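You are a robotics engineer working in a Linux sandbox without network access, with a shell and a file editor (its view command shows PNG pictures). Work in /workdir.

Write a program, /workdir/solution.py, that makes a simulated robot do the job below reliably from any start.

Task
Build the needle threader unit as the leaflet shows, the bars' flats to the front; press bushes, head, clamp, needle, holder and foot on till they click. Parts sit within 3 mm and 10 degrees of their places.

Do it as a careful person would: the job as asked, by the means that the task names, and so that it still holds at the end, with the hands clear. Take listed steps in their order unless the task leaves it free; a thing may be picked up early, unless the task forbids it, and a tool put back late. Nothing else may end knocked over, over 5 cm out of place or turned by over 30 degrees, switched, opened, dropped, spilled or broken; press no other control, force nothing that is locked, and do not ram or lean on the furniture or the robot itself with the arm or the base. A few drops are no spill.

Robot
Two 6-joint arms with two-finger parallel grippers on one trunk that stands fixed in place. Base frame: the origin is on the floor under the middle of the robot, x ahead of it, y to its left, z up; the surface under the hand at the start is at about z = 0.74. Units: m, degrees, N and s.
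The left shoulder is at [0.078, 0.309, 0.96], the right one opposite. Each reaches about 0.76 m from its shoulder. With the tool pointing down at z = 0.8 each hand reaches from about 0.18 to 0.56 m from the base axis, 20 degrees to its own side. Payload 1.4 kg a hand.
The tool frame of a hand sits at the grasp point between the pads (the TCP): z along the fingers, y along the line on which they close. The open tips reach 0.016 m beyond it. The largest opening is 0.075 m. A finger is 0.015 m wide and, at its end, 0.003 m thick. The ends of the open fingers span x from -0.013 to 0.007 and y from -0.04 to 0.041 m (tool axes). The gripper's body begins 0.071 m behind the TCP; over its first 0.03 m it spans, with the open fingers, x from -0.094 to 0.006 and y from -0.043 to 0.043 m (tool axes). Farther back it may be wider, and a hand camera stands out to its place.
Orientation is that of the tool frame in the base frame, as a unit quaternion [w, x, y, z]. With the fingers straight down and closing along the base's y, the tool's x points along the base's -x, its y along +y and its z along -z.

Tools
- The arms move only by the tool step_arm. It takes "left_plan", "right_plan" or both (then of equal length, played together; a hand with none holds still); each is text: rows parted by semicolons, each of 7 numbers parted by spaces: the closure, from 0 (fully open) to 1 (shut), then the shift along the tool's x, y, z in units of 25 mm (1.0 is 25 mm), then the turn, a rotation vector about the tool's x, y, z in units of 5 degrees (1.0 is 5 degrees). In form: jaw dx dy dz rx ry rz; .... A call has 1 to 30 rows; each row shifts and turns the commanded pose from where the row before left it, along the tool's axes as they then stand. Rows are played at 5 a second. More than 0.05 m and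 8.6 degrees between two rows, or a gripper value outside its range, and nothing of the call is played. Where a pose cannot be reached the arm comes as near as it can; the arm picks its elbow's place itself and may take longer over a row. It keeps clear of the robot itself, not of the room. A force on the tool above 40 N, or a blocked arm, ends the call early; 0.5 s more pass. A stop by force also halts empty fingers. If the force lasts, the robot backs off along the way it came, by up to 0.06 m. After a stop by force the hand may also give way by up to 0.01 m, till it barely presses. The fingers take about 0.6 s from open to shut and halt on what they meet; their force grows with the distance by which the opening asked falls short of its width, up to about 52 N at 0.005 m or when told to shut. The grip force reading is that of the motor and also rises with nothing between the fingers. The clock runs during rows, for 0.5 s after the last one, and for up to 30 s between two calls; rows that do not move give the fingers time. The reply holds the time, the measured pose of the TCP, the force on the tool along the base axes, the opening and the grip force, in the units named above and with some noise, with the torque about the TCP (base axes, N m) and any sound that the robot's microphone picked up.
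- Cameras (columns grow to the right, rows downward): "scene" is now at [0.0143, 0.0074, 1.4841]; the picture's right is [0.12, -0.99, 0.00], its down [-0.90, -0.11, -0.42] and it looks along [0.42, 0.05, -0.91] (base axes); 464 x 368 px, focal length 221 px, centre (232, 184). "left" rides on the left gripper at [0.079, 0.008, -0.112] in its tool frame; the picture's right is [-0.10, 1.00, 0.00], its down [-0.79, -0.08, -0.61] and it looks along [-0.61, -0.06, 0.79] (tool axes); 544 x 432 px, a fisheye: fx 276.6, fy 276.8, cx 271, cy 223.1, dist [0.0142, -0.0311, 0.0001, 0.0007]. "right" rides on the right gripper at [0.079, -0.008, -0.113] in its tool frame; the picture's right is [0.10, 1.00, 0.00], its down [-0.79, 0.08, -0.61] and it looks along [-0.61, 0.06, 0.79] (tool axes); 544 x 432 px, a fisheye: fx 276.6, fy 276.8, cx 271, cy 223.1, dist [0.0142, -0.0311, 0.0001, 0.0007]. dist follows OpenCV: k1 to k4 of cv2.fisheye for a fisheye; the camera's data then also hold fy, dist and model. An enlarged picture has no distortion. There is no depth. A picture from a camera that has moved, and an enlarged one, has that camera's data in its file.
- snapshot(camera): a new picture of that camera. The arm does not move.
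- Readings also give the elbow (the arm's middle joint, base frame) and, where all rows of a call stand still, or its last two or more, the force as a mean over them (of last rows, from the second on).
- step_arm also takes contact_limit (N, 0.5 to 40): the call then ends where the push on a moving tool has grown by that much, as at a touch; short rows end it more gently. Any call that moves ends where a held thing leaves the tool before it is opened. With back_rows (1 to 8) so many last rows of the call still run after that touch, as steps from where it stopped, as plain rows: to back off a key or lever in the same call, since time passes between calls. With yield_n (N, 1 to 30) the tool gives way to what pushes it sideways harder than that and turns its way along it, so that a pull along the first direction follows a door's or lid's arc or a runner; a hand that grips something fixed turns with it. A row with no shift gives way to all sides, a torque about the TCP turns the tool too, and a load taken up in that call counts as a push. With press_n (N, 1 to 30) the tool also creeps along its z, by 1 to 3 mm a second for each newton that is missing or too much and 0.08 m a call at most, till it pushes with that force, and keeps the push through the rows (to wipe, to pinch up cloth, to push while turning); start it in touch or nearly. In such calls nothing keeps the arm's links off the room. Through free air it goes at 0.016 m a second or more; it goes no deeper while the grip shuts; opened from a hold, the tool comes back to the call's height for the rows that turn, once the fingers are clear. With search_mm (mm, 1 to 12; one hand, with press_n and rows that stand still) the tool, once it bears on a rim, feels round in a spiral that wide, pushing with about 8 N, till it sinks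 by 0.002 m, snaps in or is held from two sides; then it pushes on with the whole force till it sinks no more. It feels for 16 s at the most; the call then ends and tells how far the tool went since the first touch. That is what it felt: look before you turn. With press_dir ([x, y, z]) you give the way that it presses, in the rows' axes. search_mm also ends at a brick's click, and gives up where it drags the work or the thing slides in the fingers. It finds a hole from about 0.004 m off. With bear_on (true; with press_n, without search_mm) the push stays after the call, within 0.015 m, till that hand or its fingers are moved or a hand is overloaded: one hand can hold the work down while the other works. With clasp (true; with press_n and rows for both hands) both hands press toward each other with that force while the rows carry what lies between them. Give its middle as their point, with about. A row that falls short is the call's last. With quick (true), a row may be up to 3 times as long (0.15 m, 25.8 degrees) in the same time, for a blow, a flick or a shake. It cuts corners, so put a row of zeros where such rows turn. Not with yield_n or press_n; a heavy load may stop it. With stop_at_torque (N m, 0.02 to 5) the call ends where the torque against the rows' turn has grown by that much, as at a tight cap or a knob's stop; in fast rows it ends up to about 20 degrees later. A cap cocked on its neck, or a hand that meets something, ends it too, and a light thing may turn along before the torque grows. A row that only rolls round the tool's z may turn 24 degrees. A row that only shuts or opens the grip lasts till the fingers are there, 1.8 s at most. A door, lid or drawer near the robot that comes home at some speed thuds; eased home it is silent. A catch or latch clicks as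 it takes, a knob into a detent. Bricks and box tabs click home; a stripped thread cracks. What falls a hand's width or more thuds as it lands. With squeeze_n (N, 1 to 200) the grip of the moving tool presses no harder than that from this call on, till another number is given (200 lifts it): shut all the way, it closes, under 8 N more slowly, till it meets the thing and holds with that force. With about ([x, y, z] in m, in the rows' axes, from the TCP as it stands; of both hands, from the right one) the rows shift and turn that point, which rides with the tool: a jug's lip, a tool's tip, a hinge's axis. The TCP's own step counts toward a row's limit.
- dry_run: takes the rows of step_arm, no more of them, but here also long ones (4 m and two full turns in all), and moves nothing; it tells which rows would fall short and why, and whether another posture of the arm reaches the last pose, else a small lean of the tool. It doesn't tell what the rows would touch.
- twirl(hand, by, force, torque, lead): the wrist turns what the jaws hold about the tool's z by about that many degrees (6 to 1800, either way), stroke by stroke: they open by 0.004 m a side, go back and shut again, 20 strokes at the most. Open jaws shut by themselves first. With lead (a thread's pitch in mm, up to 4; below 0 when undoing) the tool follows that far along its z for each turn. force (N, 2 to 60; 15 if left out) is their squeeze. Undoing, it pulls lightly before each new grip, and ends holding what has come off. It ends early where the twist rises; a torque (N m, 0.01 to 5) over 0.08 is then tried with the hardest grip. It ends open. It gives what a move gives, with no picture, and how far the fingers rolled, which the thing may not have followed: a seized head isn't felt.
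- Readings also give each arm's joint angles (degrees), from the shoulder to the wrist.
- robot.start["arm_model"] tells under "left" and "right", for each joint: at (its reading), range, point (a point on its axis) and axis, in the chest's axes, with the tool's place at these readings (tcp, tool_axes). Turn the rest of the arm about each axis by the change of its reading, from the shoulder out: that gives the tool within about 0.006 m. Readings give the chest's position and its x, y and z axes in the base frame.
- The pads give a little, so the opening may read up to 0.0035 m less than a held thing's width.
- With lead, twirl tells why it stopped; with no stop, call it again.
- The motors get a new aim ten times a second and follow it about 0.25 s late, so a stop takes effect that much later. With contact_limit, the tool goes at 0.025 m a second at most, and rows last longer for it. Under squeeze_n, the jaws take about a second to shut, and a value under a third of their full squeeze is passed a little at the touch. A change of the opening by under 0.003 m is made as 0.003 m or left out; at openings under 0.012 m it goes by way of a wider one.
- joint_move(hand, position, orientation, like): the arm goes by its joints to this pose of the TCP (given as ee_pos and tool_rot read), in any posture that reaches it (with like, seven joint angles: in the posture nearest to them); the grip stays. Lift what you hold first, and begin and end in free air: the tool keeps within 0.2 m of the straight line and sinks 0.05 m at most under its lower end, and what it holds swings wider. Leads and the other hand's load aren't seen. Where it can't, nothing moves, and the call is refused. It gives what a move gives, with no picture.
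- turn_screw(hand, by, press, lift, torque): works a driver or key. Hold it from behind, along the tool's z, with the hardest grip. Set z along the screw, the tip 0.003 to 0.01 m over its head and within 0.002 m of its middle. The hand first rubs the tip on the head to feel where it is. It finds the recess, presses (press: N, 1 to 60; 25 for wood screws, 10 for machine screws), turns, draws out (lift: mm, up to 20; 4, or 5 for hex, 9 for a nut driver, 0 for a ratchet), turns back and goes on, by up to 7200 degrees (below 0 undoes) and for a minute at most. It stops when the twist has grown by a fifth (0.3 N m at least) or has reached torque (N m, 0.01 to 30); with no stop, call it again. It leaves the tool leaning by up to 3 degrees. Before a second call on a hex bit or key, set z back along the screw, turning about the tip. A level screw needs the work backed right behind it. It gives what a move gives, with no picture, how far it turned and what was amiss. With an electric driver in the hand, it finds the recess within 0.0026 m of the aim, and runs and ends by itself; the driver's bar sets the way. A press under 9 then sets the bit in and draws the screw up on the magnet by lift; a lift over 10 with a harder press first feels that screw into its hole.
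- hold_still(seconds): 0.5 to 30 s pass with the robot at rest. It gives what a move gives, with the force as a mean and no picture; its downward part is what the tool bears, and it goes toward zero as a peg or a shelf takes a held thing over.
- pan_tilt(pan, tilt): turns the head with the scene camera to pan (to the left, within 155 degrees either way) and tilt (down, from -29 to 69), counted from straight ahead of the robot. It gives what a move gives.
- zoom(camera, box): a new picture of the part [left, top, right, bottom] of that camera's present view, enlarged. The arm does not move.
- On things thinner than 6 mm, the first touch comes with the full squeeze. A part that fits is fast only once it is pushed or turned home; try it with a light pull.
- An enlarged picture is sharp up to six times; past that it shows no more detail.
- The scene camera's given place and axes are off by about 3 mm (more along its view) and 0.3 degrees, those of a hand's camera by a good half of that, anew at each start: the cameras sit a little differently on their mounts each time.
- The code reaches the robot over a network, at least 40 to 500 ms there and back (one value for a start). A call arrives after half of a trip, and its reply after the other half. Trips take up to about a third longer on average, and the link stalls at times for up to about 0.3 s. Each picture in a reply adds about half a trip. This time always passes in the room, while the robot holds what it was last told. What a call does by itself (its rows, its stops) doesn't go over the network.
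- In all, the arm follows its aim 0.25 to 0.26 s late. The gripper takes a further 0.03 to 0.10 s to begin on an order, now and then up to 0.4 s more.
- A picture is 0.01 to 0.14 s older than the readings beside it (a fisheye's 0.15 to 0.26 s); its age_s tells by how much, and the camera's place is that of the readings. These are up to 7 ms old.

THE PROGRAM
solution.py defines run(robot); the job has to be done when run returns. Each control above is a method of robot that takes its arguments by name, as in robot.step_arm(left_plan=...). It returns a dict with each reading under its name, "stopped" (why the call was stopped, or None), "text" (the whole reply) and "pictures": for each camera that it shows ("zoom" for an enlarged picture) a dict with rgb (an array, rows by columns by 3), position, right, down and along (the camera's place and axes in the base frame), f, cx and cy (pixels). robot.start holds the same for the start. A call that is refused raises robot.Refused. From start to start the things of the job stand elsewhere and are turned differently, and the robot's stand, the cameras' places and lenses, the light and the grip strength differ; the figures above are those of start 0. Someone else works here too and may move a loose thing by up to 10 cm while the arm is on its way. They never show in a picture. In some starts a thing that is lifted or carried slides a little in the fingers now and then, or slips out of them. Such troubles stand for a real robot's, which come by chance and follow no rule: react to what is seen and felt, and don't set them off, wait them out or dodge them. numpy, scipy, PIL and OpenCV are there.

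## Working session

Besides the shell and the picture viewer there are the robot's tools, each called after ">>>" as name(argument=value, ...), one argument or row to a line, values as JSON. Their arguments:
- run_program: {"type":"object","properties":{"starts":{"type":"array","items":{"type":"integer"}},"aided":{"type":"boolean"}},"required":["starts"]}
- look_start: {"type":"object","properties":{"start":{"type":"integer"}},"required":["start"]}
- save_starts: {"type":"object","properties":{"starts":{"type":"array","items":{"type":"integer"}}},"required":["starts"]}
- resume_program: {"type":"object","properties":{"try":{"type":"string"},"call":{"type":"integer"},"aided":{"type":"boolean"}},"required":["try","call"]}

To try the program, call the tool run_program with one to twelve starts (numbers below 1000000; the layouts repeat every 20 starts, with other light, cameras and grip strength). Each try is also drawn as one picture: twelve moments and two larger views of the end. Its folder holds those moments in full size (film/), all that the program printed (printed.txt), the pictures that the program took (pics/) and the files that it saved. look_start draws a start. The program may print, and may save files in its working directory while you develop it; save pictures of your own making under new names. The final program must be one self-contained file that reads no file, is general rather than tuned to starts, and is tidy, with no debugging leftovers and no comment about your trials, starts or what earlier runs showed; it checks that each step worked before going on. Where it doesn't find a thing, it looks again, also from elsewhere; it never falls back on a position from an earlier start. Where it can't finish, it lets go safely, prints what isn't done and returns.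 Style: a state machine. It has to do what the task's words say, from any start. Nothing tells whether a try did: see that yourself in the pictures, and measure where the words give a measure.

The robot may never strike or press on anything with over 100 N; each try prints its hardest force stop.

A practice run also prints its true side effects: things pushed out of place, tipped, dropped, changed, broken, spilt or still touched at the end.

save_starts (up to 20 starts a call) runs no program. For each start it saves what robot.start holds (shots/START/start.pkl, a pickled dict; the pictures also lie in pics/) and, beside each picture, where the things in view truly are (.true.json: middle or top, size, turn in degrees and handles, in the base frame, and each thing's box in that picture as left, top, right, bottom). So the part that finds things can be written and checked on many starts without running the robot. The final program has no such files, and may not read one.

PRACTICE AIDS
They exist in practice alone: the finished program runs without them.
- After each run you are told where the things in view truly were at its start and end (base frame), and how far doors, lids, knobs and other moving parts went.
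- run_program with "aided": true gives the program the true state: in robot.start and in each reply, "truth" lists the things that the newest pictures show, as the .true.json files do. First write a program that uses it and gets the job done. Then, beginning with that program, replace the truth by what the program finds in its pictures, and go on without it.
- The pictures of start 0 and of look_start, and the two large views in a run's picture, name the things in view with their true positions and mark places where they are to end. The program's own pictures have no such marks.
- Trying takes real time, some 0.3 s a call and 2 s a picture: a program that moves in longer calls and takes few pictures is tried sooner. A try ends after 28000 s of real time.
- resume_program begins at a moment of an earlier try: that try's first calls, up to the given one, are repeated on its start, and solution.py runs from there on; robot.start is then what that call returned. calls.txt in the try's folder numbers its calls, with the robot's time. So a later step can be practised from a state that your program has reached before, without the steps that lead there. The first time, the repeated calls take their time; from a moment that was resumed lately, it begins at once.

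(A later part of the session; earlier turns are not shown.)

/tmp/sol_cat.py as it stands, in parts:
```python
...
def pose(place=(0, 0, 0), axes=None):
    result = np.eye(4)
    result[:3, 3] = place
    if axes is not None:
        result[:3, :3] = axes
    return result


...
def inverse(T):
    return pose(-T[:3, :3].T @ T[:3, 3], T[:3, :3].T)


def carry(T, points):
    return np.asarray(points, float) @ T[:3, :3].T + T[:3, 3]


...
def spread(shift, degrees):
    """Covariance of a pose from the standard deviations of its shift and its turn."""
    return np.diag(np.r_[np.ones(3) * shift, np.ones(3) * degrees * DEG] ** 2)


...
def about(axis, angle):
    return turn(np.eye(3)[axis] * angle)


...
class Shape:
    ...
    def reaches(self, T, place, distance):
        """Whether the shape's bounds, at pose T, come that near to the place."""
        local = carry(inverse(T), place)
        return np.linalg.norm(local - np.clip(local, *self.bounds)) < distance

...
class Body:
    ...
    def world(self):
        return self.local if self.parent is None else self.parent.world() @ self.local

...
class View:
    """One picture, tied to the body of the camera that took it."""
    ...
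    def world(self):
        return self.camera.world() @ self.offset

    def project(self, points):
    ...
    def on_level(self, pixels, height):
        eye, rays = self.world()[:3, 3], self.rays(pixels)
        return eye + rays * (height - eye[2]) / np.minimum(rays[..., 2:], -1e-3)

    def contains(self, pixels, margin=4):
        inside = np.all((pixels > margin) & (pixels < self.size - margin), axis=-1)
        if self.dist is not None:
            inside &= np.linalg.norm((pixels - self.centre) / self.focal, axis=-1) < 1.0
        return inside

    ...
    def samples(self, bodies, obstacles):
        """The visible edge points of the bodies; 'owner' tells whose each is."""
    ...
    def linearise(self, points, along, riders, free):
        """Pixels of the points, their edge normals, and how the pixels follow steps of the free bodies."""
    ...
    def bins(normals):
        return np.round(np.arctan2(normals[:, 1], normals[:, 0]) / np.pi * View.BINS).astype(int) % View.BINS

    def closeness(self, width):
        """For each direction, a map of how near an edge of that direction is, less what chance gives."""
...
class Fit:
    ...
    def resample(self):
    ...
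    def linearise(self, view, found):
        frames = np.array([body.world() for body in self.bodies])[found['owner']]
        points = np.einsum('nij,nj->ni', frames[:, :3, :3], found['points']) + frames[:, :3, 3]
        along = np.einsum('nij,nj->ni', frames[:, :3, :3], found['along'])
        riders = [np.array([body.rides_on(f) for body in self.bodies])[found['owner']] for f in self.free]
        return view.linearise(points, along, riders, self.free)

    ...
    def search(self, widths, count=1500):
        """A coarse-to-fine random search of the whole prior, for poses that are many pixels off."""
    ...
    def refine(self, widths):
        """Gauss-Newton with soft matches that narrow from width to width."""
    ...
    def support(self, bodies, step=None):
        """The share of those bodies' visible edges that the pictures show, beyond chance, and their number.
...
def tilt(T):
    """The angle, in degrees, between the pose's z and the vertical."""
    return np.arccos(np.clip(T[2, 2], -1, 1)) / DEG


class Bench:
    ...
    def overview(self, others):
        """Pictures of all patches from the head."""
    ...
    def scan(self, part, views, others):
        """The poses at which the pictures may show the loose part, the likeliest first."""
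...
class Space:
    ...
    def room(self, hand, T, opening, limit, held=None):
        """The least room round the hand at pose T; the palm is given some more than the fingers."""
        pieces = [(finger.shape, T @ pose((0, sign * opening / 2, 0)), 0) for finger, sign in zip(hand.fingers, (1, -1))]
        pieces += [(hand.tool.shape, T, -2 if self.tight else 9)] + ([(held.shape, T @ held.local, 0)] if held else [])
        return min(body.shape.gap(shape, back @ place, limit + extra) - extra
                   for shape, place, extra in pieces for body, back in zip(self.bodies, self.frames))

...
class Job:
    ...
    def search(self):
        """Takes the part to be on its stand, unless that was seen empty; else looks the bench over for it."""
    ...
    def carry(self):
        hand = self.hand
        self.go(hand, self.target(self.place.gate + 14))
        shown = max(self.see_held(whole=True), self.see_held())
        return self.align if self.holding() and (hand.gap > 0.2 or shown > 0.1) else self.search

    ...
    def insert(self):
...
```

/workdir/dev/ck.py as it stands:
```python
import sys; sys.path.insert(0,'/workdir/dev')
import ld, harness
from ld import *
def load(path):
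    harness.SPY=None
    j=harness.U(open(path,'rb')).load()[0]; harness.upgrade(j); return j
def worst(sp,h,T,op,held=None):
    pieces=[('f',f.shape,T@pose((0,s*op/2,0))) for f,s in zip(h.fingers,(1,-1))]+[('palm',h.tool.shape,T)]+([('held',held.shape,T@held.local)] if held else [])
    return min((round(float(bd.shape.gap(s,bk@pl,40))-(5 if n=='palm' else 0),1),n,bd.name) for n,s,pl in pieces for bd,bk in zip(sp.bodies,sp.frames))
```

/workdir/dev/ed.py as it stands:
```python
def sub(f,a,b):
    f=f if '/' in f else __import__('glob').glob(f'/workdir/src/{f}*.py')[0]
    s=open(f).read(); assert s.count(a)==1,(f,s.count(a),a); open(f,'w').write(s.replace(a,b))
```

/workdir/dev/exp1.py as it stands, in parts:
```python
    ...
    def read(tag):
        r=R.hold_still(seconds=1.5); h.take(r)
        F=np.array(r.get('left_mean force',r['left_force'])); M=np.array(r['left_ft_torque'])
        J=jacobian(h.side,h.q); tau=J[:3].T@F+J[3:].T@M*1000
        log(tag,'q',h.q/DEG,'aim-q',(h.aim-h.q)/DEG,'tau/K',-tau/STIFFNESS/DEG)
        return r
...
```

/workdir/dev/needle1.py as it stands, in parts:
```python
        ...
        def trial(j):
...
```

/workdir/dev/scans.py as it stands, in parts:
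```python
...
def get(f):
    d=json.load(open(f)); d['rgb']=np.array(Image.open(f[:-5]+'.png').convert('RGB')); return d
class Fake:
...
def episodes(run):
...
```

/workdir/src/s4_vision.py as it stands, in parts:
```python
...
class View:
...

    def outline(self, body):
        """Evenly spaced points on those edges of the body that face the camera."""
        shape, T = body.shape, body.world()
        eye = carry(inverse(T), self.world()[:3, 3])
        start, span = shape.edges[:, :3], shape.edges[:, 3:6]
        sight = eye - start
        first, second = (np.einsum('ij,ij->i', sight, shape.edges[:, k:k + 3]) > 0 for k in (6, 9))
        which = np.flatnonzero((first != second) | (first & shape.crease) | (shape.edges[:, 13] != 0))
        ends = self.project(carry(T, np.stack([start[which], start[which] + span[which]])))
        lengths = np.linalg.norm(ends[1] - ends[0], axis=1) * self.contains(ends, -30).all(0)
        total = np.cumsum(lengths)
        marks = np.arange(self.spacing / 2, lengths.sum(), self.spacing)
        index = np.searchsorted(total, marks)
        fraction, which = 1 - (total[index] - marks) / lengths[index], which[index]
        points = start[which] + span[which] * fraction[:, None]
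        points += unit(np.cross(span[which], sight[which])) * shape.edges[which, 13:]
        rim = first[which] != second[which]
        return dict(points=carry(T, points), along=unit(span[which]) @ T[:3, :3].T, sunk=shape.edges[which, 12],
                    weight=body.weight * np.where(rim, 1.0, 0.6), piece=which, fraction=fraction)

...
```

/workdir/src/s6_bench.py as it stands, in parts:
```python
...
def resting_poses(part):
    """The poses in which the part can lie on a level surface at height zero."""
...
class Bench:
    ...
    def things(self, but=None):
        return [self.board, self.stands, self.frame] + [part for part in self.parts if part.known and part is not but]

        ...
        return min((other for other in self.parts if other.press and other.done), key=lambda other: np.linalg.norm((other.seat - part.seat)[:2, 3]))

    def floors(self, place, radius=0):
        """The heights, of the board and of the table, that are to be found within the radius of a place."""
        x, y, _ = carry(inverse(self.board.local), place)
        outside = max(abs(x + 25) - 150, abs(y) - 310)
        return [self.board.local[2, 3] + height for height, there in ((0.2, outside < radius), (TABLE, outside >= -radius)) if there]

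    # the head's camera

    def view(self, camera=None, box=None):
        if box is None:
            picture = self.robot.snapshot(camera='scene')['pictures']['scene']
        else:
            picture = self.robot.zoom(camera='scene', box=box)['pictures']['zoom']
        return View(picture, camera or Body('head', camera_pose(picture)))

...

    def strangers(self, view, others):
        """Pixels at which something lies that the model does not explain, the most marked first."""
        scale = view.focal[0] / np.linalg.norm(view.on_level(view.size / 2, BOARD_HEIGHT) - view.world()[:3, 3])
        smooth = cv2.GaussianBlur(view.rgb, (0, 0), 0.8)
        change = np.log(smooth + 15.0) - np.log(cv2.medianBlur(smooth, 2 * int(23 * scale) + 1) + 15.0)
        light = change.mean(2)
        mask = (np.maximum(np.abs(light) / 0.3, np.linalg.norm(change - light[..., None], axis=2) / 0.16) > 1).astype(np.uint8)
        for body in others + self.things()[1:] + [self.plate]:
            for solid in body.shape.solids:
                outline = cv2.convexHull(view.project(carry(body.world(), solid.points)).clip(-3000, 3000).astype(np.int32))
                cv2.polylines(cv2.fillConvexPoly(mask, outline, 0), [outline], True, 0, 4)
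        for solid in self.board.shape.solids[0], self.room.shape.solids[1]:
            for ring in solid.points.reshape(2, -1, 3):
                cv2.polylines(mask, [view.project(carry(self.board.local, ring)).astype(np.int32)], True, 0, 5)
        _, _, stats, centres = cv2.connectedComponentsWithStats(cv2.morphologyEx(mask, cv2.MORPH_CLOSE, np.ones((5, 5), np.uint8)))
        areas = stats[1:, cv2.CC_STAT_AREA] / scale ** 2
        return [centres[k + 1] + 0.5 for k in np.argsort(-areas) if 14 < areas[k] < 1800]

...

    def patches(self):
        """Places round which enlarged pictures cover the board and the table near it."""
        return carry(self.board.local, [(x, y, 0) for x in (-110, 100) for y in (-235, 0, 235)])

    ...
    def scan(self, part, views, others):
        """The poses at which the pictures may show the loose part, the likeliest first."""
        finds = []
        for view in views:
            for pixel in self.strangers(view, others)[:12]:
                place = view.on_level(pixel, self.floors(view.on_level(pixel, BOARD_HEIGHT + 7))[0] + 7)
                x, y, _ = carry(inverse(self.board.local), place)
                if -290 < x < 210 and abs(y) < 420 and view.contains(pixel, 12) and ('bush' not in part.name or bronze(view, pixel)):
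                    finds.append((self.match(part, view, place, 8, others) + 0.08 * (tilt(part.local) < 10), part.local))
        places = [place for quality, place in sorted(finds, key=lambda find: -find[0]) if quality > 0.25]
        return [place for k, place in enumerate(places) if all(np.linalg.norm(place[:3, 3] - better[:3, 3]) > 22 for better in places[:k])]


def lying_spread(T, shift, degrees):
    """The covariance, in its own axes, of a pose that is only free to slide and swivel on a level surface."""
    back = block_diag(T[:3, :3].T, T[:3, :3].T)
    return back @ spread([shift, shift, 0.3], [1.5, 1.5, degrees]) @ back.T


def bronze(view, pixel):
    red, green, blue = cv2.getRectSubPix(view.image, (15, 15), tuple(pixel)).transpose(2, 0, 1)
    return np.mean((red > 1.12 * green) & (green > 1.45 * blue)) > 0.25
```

View /tmp/a.png

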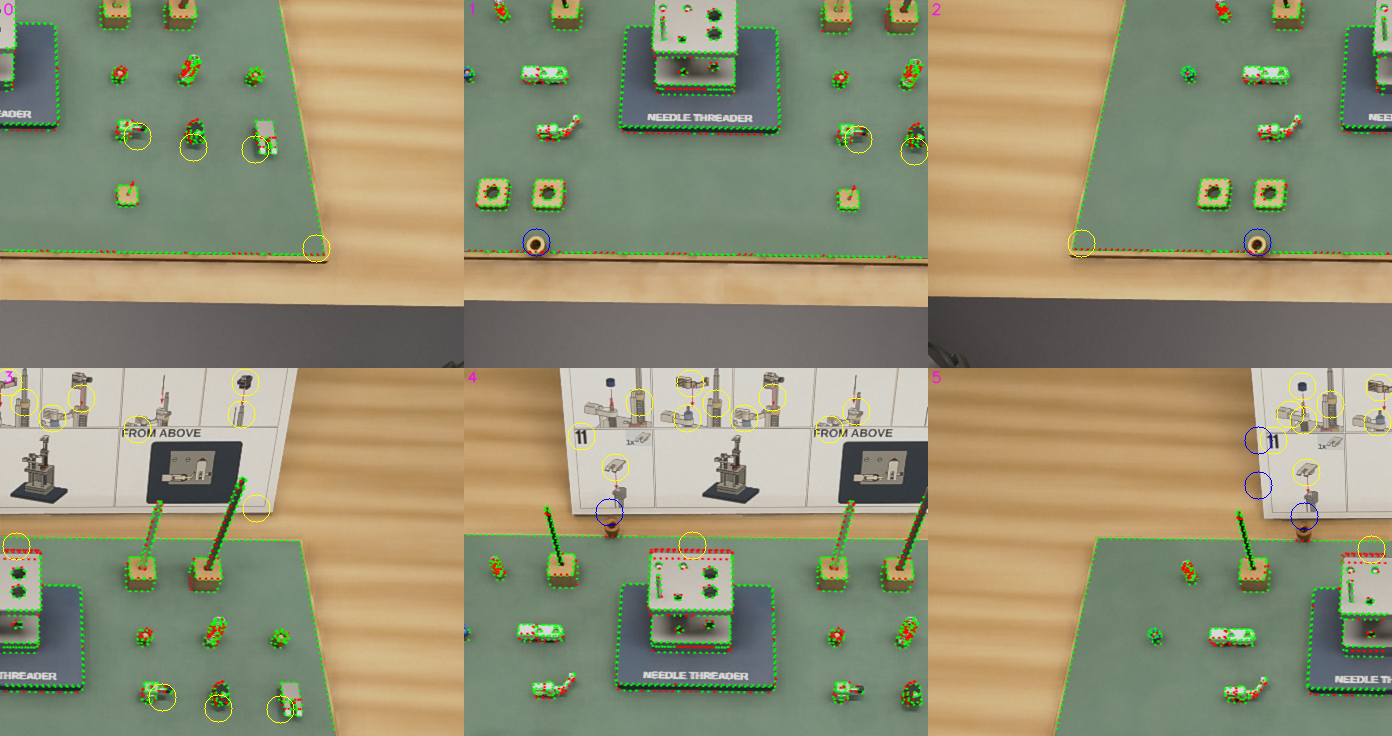

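```bash
cd /workdir; cat > dev/scantest.py <<'EOF'
import sys; sys.path.insert(0,'/workdir/dev')
from scans import *
TR={}
for f in glob.glob('/workdir/runs/03[16]_*/pics/*.true.json')+glob.glob('/workdir/shots/*/pics/000_*.true.json'):
    no=int(re.search(r'(?:start|shots/)(\d+)',f).group(1))%20
    if '/000_' not in f: continue
    for t in json.load(open(f))['things']:
        if t['name']=='bronze bush':
            c=np.array(t['centre'])*1000; L=TR.setdefault(no,[])
            if all(np.linalg.norm(c-o[0])>5 for o in L): L.append((c,t.get('tilt',0)))
for run in sorted(sum((glob.glob('/workdir/runs/'+p+'*') for p in sys.argv[1:]),[])):
    try: ck,files=list(episodes(run))[0]
    except Exception as e: continue
    no=int(run.split('start')[1]); j=load(ck); b=j.bench; b.robot=Fake(files); part=j.part
    sh=[t for t in json.load(open(f'/workdir/shots/{no%20}/pics/000_scene.true.json'))['things'] if t['name']=='threader shaft'][0]
    off=b.board.local[:3,3]-np.r_[np.array(sh['centre'][:2])*1000-[70,135],753]
    views=b.overview([]); M=b.match; Q=[]
    def m(*a):
        q=M(*a); Q.append((round(q,2),carry(part.local,(0,0,8.5))-off,int(tilt(part.local)))); return q
    b.match=m; t0=time.time(); found=b.scan(part,views,[])
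    Q.sort(key=lambda q:-q[0]-0.08*(q[2]<10)); Q=[q for k,q in enumerate(Q) if all(np.linalg.norm(q[1]-p[1])>22 for p in Q[:k])]
    out=[]
    for q,p,t in Q[:4]:
        c,tt=min(TR[no%20],key=lambda o:np.linalg.norm(o[0]-p)); d=np.linalg.norm(c-p)
        if d<20: out.append(f'{q} OK' if d<6.5 and abs(t-(tt or 0))<25 else f'{q} BAD{(p-c).round()}{t}/{tt}')
        elif q>0.12: out.append(f'({q} {p[0]:.0f},{p[1]:.0f}/{t})')
    print(no,len(TR[no%20]),'%.0fs'%(time.time()-t0),*out,flush=True)
EOF
(OMP_NUM_THREADS=1 python3 dev/scantest.py 031 > /tmp/o1 2>&1 & OMP_NUM_THREADS=1 python3 dev/scantest.py 036 >/tmp/o2 2>&1; wait); cat /tmp/o1 /tmp/o2 | cut -c1-200
```

```text
200 2 1s 0.47 OK 0.4 OK (0.18 542,-110/74)
202 2 1s 0.57 OK 0.49 BAD[  9.   5. -12.]0/0 (0.35 654,184/89) (0.16 218,217/90)
203 2 1s 0.47 OK 0.43 OK (0.25 198,262/74)
204 2 1s 0.5 OK 0.42 OK
206 2 1s 0.55 OK (0.36 171,516/75) 0.3 OK
207 2 1s 0.57 OK 0.54 OK (0.23 220,-51/74) (0.23 220,298/74)
208 1 1s 0.54 OK (0.34 635,247/0)
213 2 1s 0.5 OK 0.47 OK (0.22 189,429/74)
215 2 1s 0.57 OK 0.3 OK
217 2 1s 0.59 OK 0.53 OK
218 2 1s 0.55 OK 0.54 OK (0.27 271,471/74)
219 2 1s 0.51 OK 0.42 BAD[ 10.   6. -13.]0/0 (0.4 268,482/74) (0.24 666,301/90)
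301 2 1s 0.57 OK 0.53 OK (0.21 571,178/74) (0.15 605,-10/90)
302 2 1s 0.52 BAD[  9.   5. -12.]0/0 0.51 OK (0.31 653,184/89) (0.2 220,353/74)
304 2 1s 0.57 OK 0.48 OK (0.36 270,467/74) (0.3 268,-225/74)
305 2 1s 0.61 BAD[  5.   3. -13.]0/0 (0.28 596,145/89) (0.23 564,93/89)
308 1 1s 0.51 OK (0.48 635,248/0) (0.29 269,367/74) (0.22 268,-178/74)
309 2 1s 0.62 OK 0.59 OK
310 2 1s 0.61 OK 0.51 OK (0.35 218,497/75) (0.27 220,107/74)
311 2 1s 0.52 OK 0.44 OK (0.17 197,470/90)
312 2 1s 0.63 OK 0.47 OK (0.26 220,312/75) (0.25 221,61/74)
314 2 1s 0.54 OK 0.51 OK (0.33 180,513/91)
316 2 1s 0.6 OK 0.54 OK
317 2 1s 0.47 OK
```

```bash
cd /workdir; python3 - <<'EOF'
import sys,re; sys.path.insert(0,'dev')
from ed import sub
s=open('src/s6_bench.py').read()
a=s.index('    def floors(self'); b=s.index("    # the head's camera")
s=s[:a]+'''    def off_board(self, places):
        """How far outside the board's outline the places are; below zero on it."""
        x, y, _ = carry(inverse(self.board.local), places).T
        return np.maximum(np.abs(x + 25) - 150, np.abs(y) - 310)

'''+s[b:]
a=s.index('    def strangers(self'); b=s.index("    def patches(self")
s=s[:a]+'''    def scale(self, view):
        """Pixels to the mm on the bench, in the middle of the picture."""
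        return view.focal[0] / np.linalg.norm(view.on_level(view.size / 2, BOARD_HEIGHT) - view.world()[:3, 3])

    def contrast(self, view):
        """A map, from 0 to 1, of how much each pixel stands out from its surroundings."""
        if 'contrast' not in view.maps:
            smooth = cv2.GaussianBlur(view.rgb, (0, 0), 0.8)
            change = np.log(smooth + 15.0) - np.log(cv2.medianBlur(smooth, min(2 * int(23 * self.scale(view)) + 1, 255)) + 15.0)
            light = change.mean(2)
            view.maps['contrast'] = np.clip(np.maximum(np.abs(light) / 0.3, np.linalg.norm(change - light[..., None], axis=2) / 0.16) - 0.5, 0, 1)
        return view.maps['contrast']

    def strangers(self, view, others):
        """Pixels at which something lies that the model does not explain, the most marked first."""
        scale, known = self.scale(view), view.cover(others + self.things()[1:] + [self.plate], 4)
        for solid in self.board.shape.solids[0], self.room.shape.solids[1]:
            for ring in solid.points.reshape(2, -1, 3):
                cv2.polylines(known, [view.project(carry(self.board.local, ring)).astype(np.int32)], True, 1, 3)
        marked = cv2.GaussianBlur(self.contrast(view) * (1 - known), (0, 0), 4 * scale)
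        rows, columns = np.nonzero((marked > 0.1) & (marked == cv2.dilate(marked, np.ones((int(14 * scale) | 1,) * 2))))
        return np.c_[columns, rows][np.argsort(-marked[rows, columns])] + 0.5

    def match(self, part, view, place, radius, others):
        """Lays the part, within radius of the place, in the resting pose that fits the picture best; gives how well."""
        around = others + [body for body in self.things(part) if body is self.board or body.shape.reaches(body.world(), place, 110)]
        part.parent, part.cov = None, spread(1.5, 6)
        grid = np.mgrid[-1:1:17j, -1:1:17j, 0:1].reshape(3, -1).T * radius
        width = max(round(np.ptp(view.project(place + grid[:2]), axis=0).max()), 2)
        trials = []
        for rest, floor in product(resting_poses(part), (0.2, TABLE)):
            middle, level = carry(rest, sum(part.shape.bounds) / 2), self.board.local[2, 3] + floor
            spot = view.on_level(view.project(place), level + middle[2])
            possible = self.off_board(spot + grid) > 4 if floor == TABLE else self.off_board(spot + grid) < 4
            for yaw in range(0, 1 if part.yaws is None and abs(rest[2, 2]) > 0.99 else 360, 15) if possible.any() else ():
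                part.local = pose(spot, about(2, yaw * DEG)) @ pose(-middle) @ rest
                found = view.samples([part], [part] + around)
                if len(found['owner']) > 8:
                    pixels, normals, _ = view.linearise(found['points'], found['along'], [], [])
                    shifts = view.project(spot + grid[possible]) - view.project(spot)
                    u, v = np.clip(pixels + shifts[:, None], 0, view.size - 1).astype(int).transpose(2, 0, 1)
                    scores = view.closeness(width)[View.bins(normals), v, u] @ found['weight'] / (found['weight'].sum() + 10)
                    trials.append((scores.max(), pose(grid[possible][scores.argmax()]) @ part.local))
        results = [(0, part.local)]
        for _, part.local in sorted(trials, key=lambda trial: -trial[0])[:6]:
            part.cov = lying_spread(part.local, radius / 8, 6)
            fit = Fit([view], [part], [part] + around, [part])
            fit.refine([width, width / 2 + 0.5, 1.5, 1])
            fit.resample()
            share, count = fit.support([part])
            filled = np.average(self.contrast(view), weights=view.cover([part]) + 1e-9)
            results.append((share * count / (count + 15) * min(filled / 0.4, 1), part.local))
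        quality, part.local = max(results, key=lambda result: result[0])
        return quality

'''+s[b:]
a=s.index('        finds = []\n'); b=s.index("        places = [place for quality")
s=s[:a]+'''        finds = []
        for view in views:
            pixels = [pixel for pixel in self.strangers(view, others) if view.contains(pixel, 12) and ('bush' not in part.name or bronze(view, pixel))]
            places = [view.on_level(pixel, BOARD_HEIGHT + 4) for pixel in pixels]
            for place in [place for place in places if self.off_board(place) < 110 and carry(inverse(self.board.local), place)[0] < 190][:10]:
                finds.append((self.match(part, view, place, 9, others) + 0.08 * (tilt(part.local) < 10), part.local))
'''+s[b:]
open('src/s6_bench.py','w').write(s)
sub('s4','''    def outline(self, body):''','''    def cover(self, bodies, rim=0):
        """A mask of the pixels that the bodies cover, widened by a rim."""
        mask = np.zeros(self.rgb.shape[:2], np.uint8)
        for body in bodies:
            for solid in body.shape.solids:
                cv2.fillConvexPoly(mask, cv2.convexHull(self.project(carry(body.world(), solid.points)).clip(-3000, 3000).astype(np.int32)), 1)
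        return cv2.dilate(mask, np.ones((rim + 1, rim + 1)))

    def outline(self, body):''')
EOF
grep -n "floors" src/*.py; (OMP_NUM_THREADS=1 python3 dev/scantest.py 031 > /tmp/o1 2>&1 & OMP_NUM_THREADS=1 python3 dev/scantest.py 036 028 >/tmp/o2 2>&1; wait); cat /tmp/o1 /tmp/o2 | cut -c1-200
```

```text
200 2 2s 0.43 OK 0.4 OK (0.25 517,129/90) (0.14 521,74/74)
202 2 3s 0.56 OK 0.52 BAD[ 10.   5. -12.]0/0 (0.25 221,36/74) (0.23 616,126/75)
203 2 2s 0.48 OK 0.45 OK (0.2 507,140/89) (0.17 524,87/74)
204 2 1s 0.51 OK 0.45 OK
206 2 2s 0.53 OK 0.35 BAD[-9. -6. 14.]74/75 (0.22 597,216/74) (0.16 220,-156/90)
207 2 4s 0.58 OK 0.54 OK (0.28 220,-337/74) (0.28 220,-392/74)
208 1 1s 0.52 OK (0.47 623,242/0)
213 2 2s 0.52 OK 0.43 OK (0.23 545,278/90) (0.22 186,414/74)
215 2 3s 0.54 OK 0.27 OK (0.31 477,-227/90) (0.29 476,-153/90)
217 2 3s 0.62 OK 0.54 OK (0.17 530,166/74)
218 2 2s 0.58 OK 0.57 OK (0.36 619,-101/89) (0.24 621,-39/90)
219 2 2s 0.49 OK 0.4 OK (0.42 268,482/74) (0.26 322,-117/74)
100 2 1s 0.44 OK 0.38 OK (0.25 543,136/90)
101 2 2s 0.48 OK 0.43 OK (0.17 566,181/179)
102 2 4s 0.52 OK 0.49 OK (0.25 219,-243/74) (0.24 617,126/74)
103 2 1s 0.46 OK 0.35 OK (0.15 522,94/90)
104 2 4s 0.53 OK 0.52 OK (0.33 269,453/74) (0.25 321,65/74)
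105 2 5s 0.58 OK 0.43 BAD[  8.   2. -13.]0/0 (0.37 521,-211/89) (0.3 523,-150/90)
107 2 4s 0.62 OK 0.59 OK (0.36 220,-334/75) (0.28 220,-295/75)
109 2 3s 0.64 OK 0.6 OK (0.21 505,207/74)
110 2 4s 0.52 OK 0.49 OK (0.41 221,-293/75) (0.38 221,-233/75)
111 2 1s 0.59 OK 0.47 OK (0.19 554,422/90) (0.14 178,508/89)
301 2 2s 0.55 OK 0.52 OK (0.24 219,-177/74) (0.24 222,-136/74)
302 2 4s 0.52 OK 0.49 OK (0.33 221,-307/74) (0.32 219,407/75)
304 2 2s 0.54 OK 0.48 OK (0.37 269,450/74) (0.25 268,-230/74)
305 2 2s 0.58 OK 0.39 BAD[  9.   1. -13.]0/0 (0.35 521,-213/89) (0.27 520,-140/90)
308 1 4s 0.51 OK (0.49 635,248/0) (0.32 632,-212/90) (0.28 269,389/74)
309 2 1s 0.64 OK 0.62 OK
310 2 4s 0.61 OK 0.43 OK (0.4 219,419/75) (0.29 222,-208/74)
311 2 1s 0.59 OK 0.48 OK (0.16 189,473/74)
312 2 4s 0.65 OK 0.45 OK (0.24 272,144/74) (0.2 615,184/74)
314 2 2s 0.53 OK 0.48 OK (0.32 604,306/75) (0.28 180,513/91)
316 2 2s 0.6 OK 0.54 OK (0.34 515,-274/90) (0.26 475,103/74)
317 2 1s 0.5 OK (0.16 532,168/74)
```

```bash
cd /workdir; ls; wc -l src/*.py; cat dev/build.sh; cat dev/full.py; ls runs | tail -5
```

```text
dev
pics
runs
shots
solution.py
src
start0
  118 src/s1_geometry.py
  180 src/s2_shapes.py
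   94 src/s3_model.py
  267 src/s4_vision.py
  292 src/s5_hand.py
  219 src/s6_bench.py
  223 src/s7_plan.py
  427 src/s8_job.py
 1820 total
#!/bin/sh
cat /workdir/src/s[0-9]*.py > /workdir/solution.py
import sys; sys.path.insert(0,'/workdir/dev')
import harness
def run(robot):
    harness.main(robot)
036_start311
036_start312
036_start314
036_start316
036_start317
```

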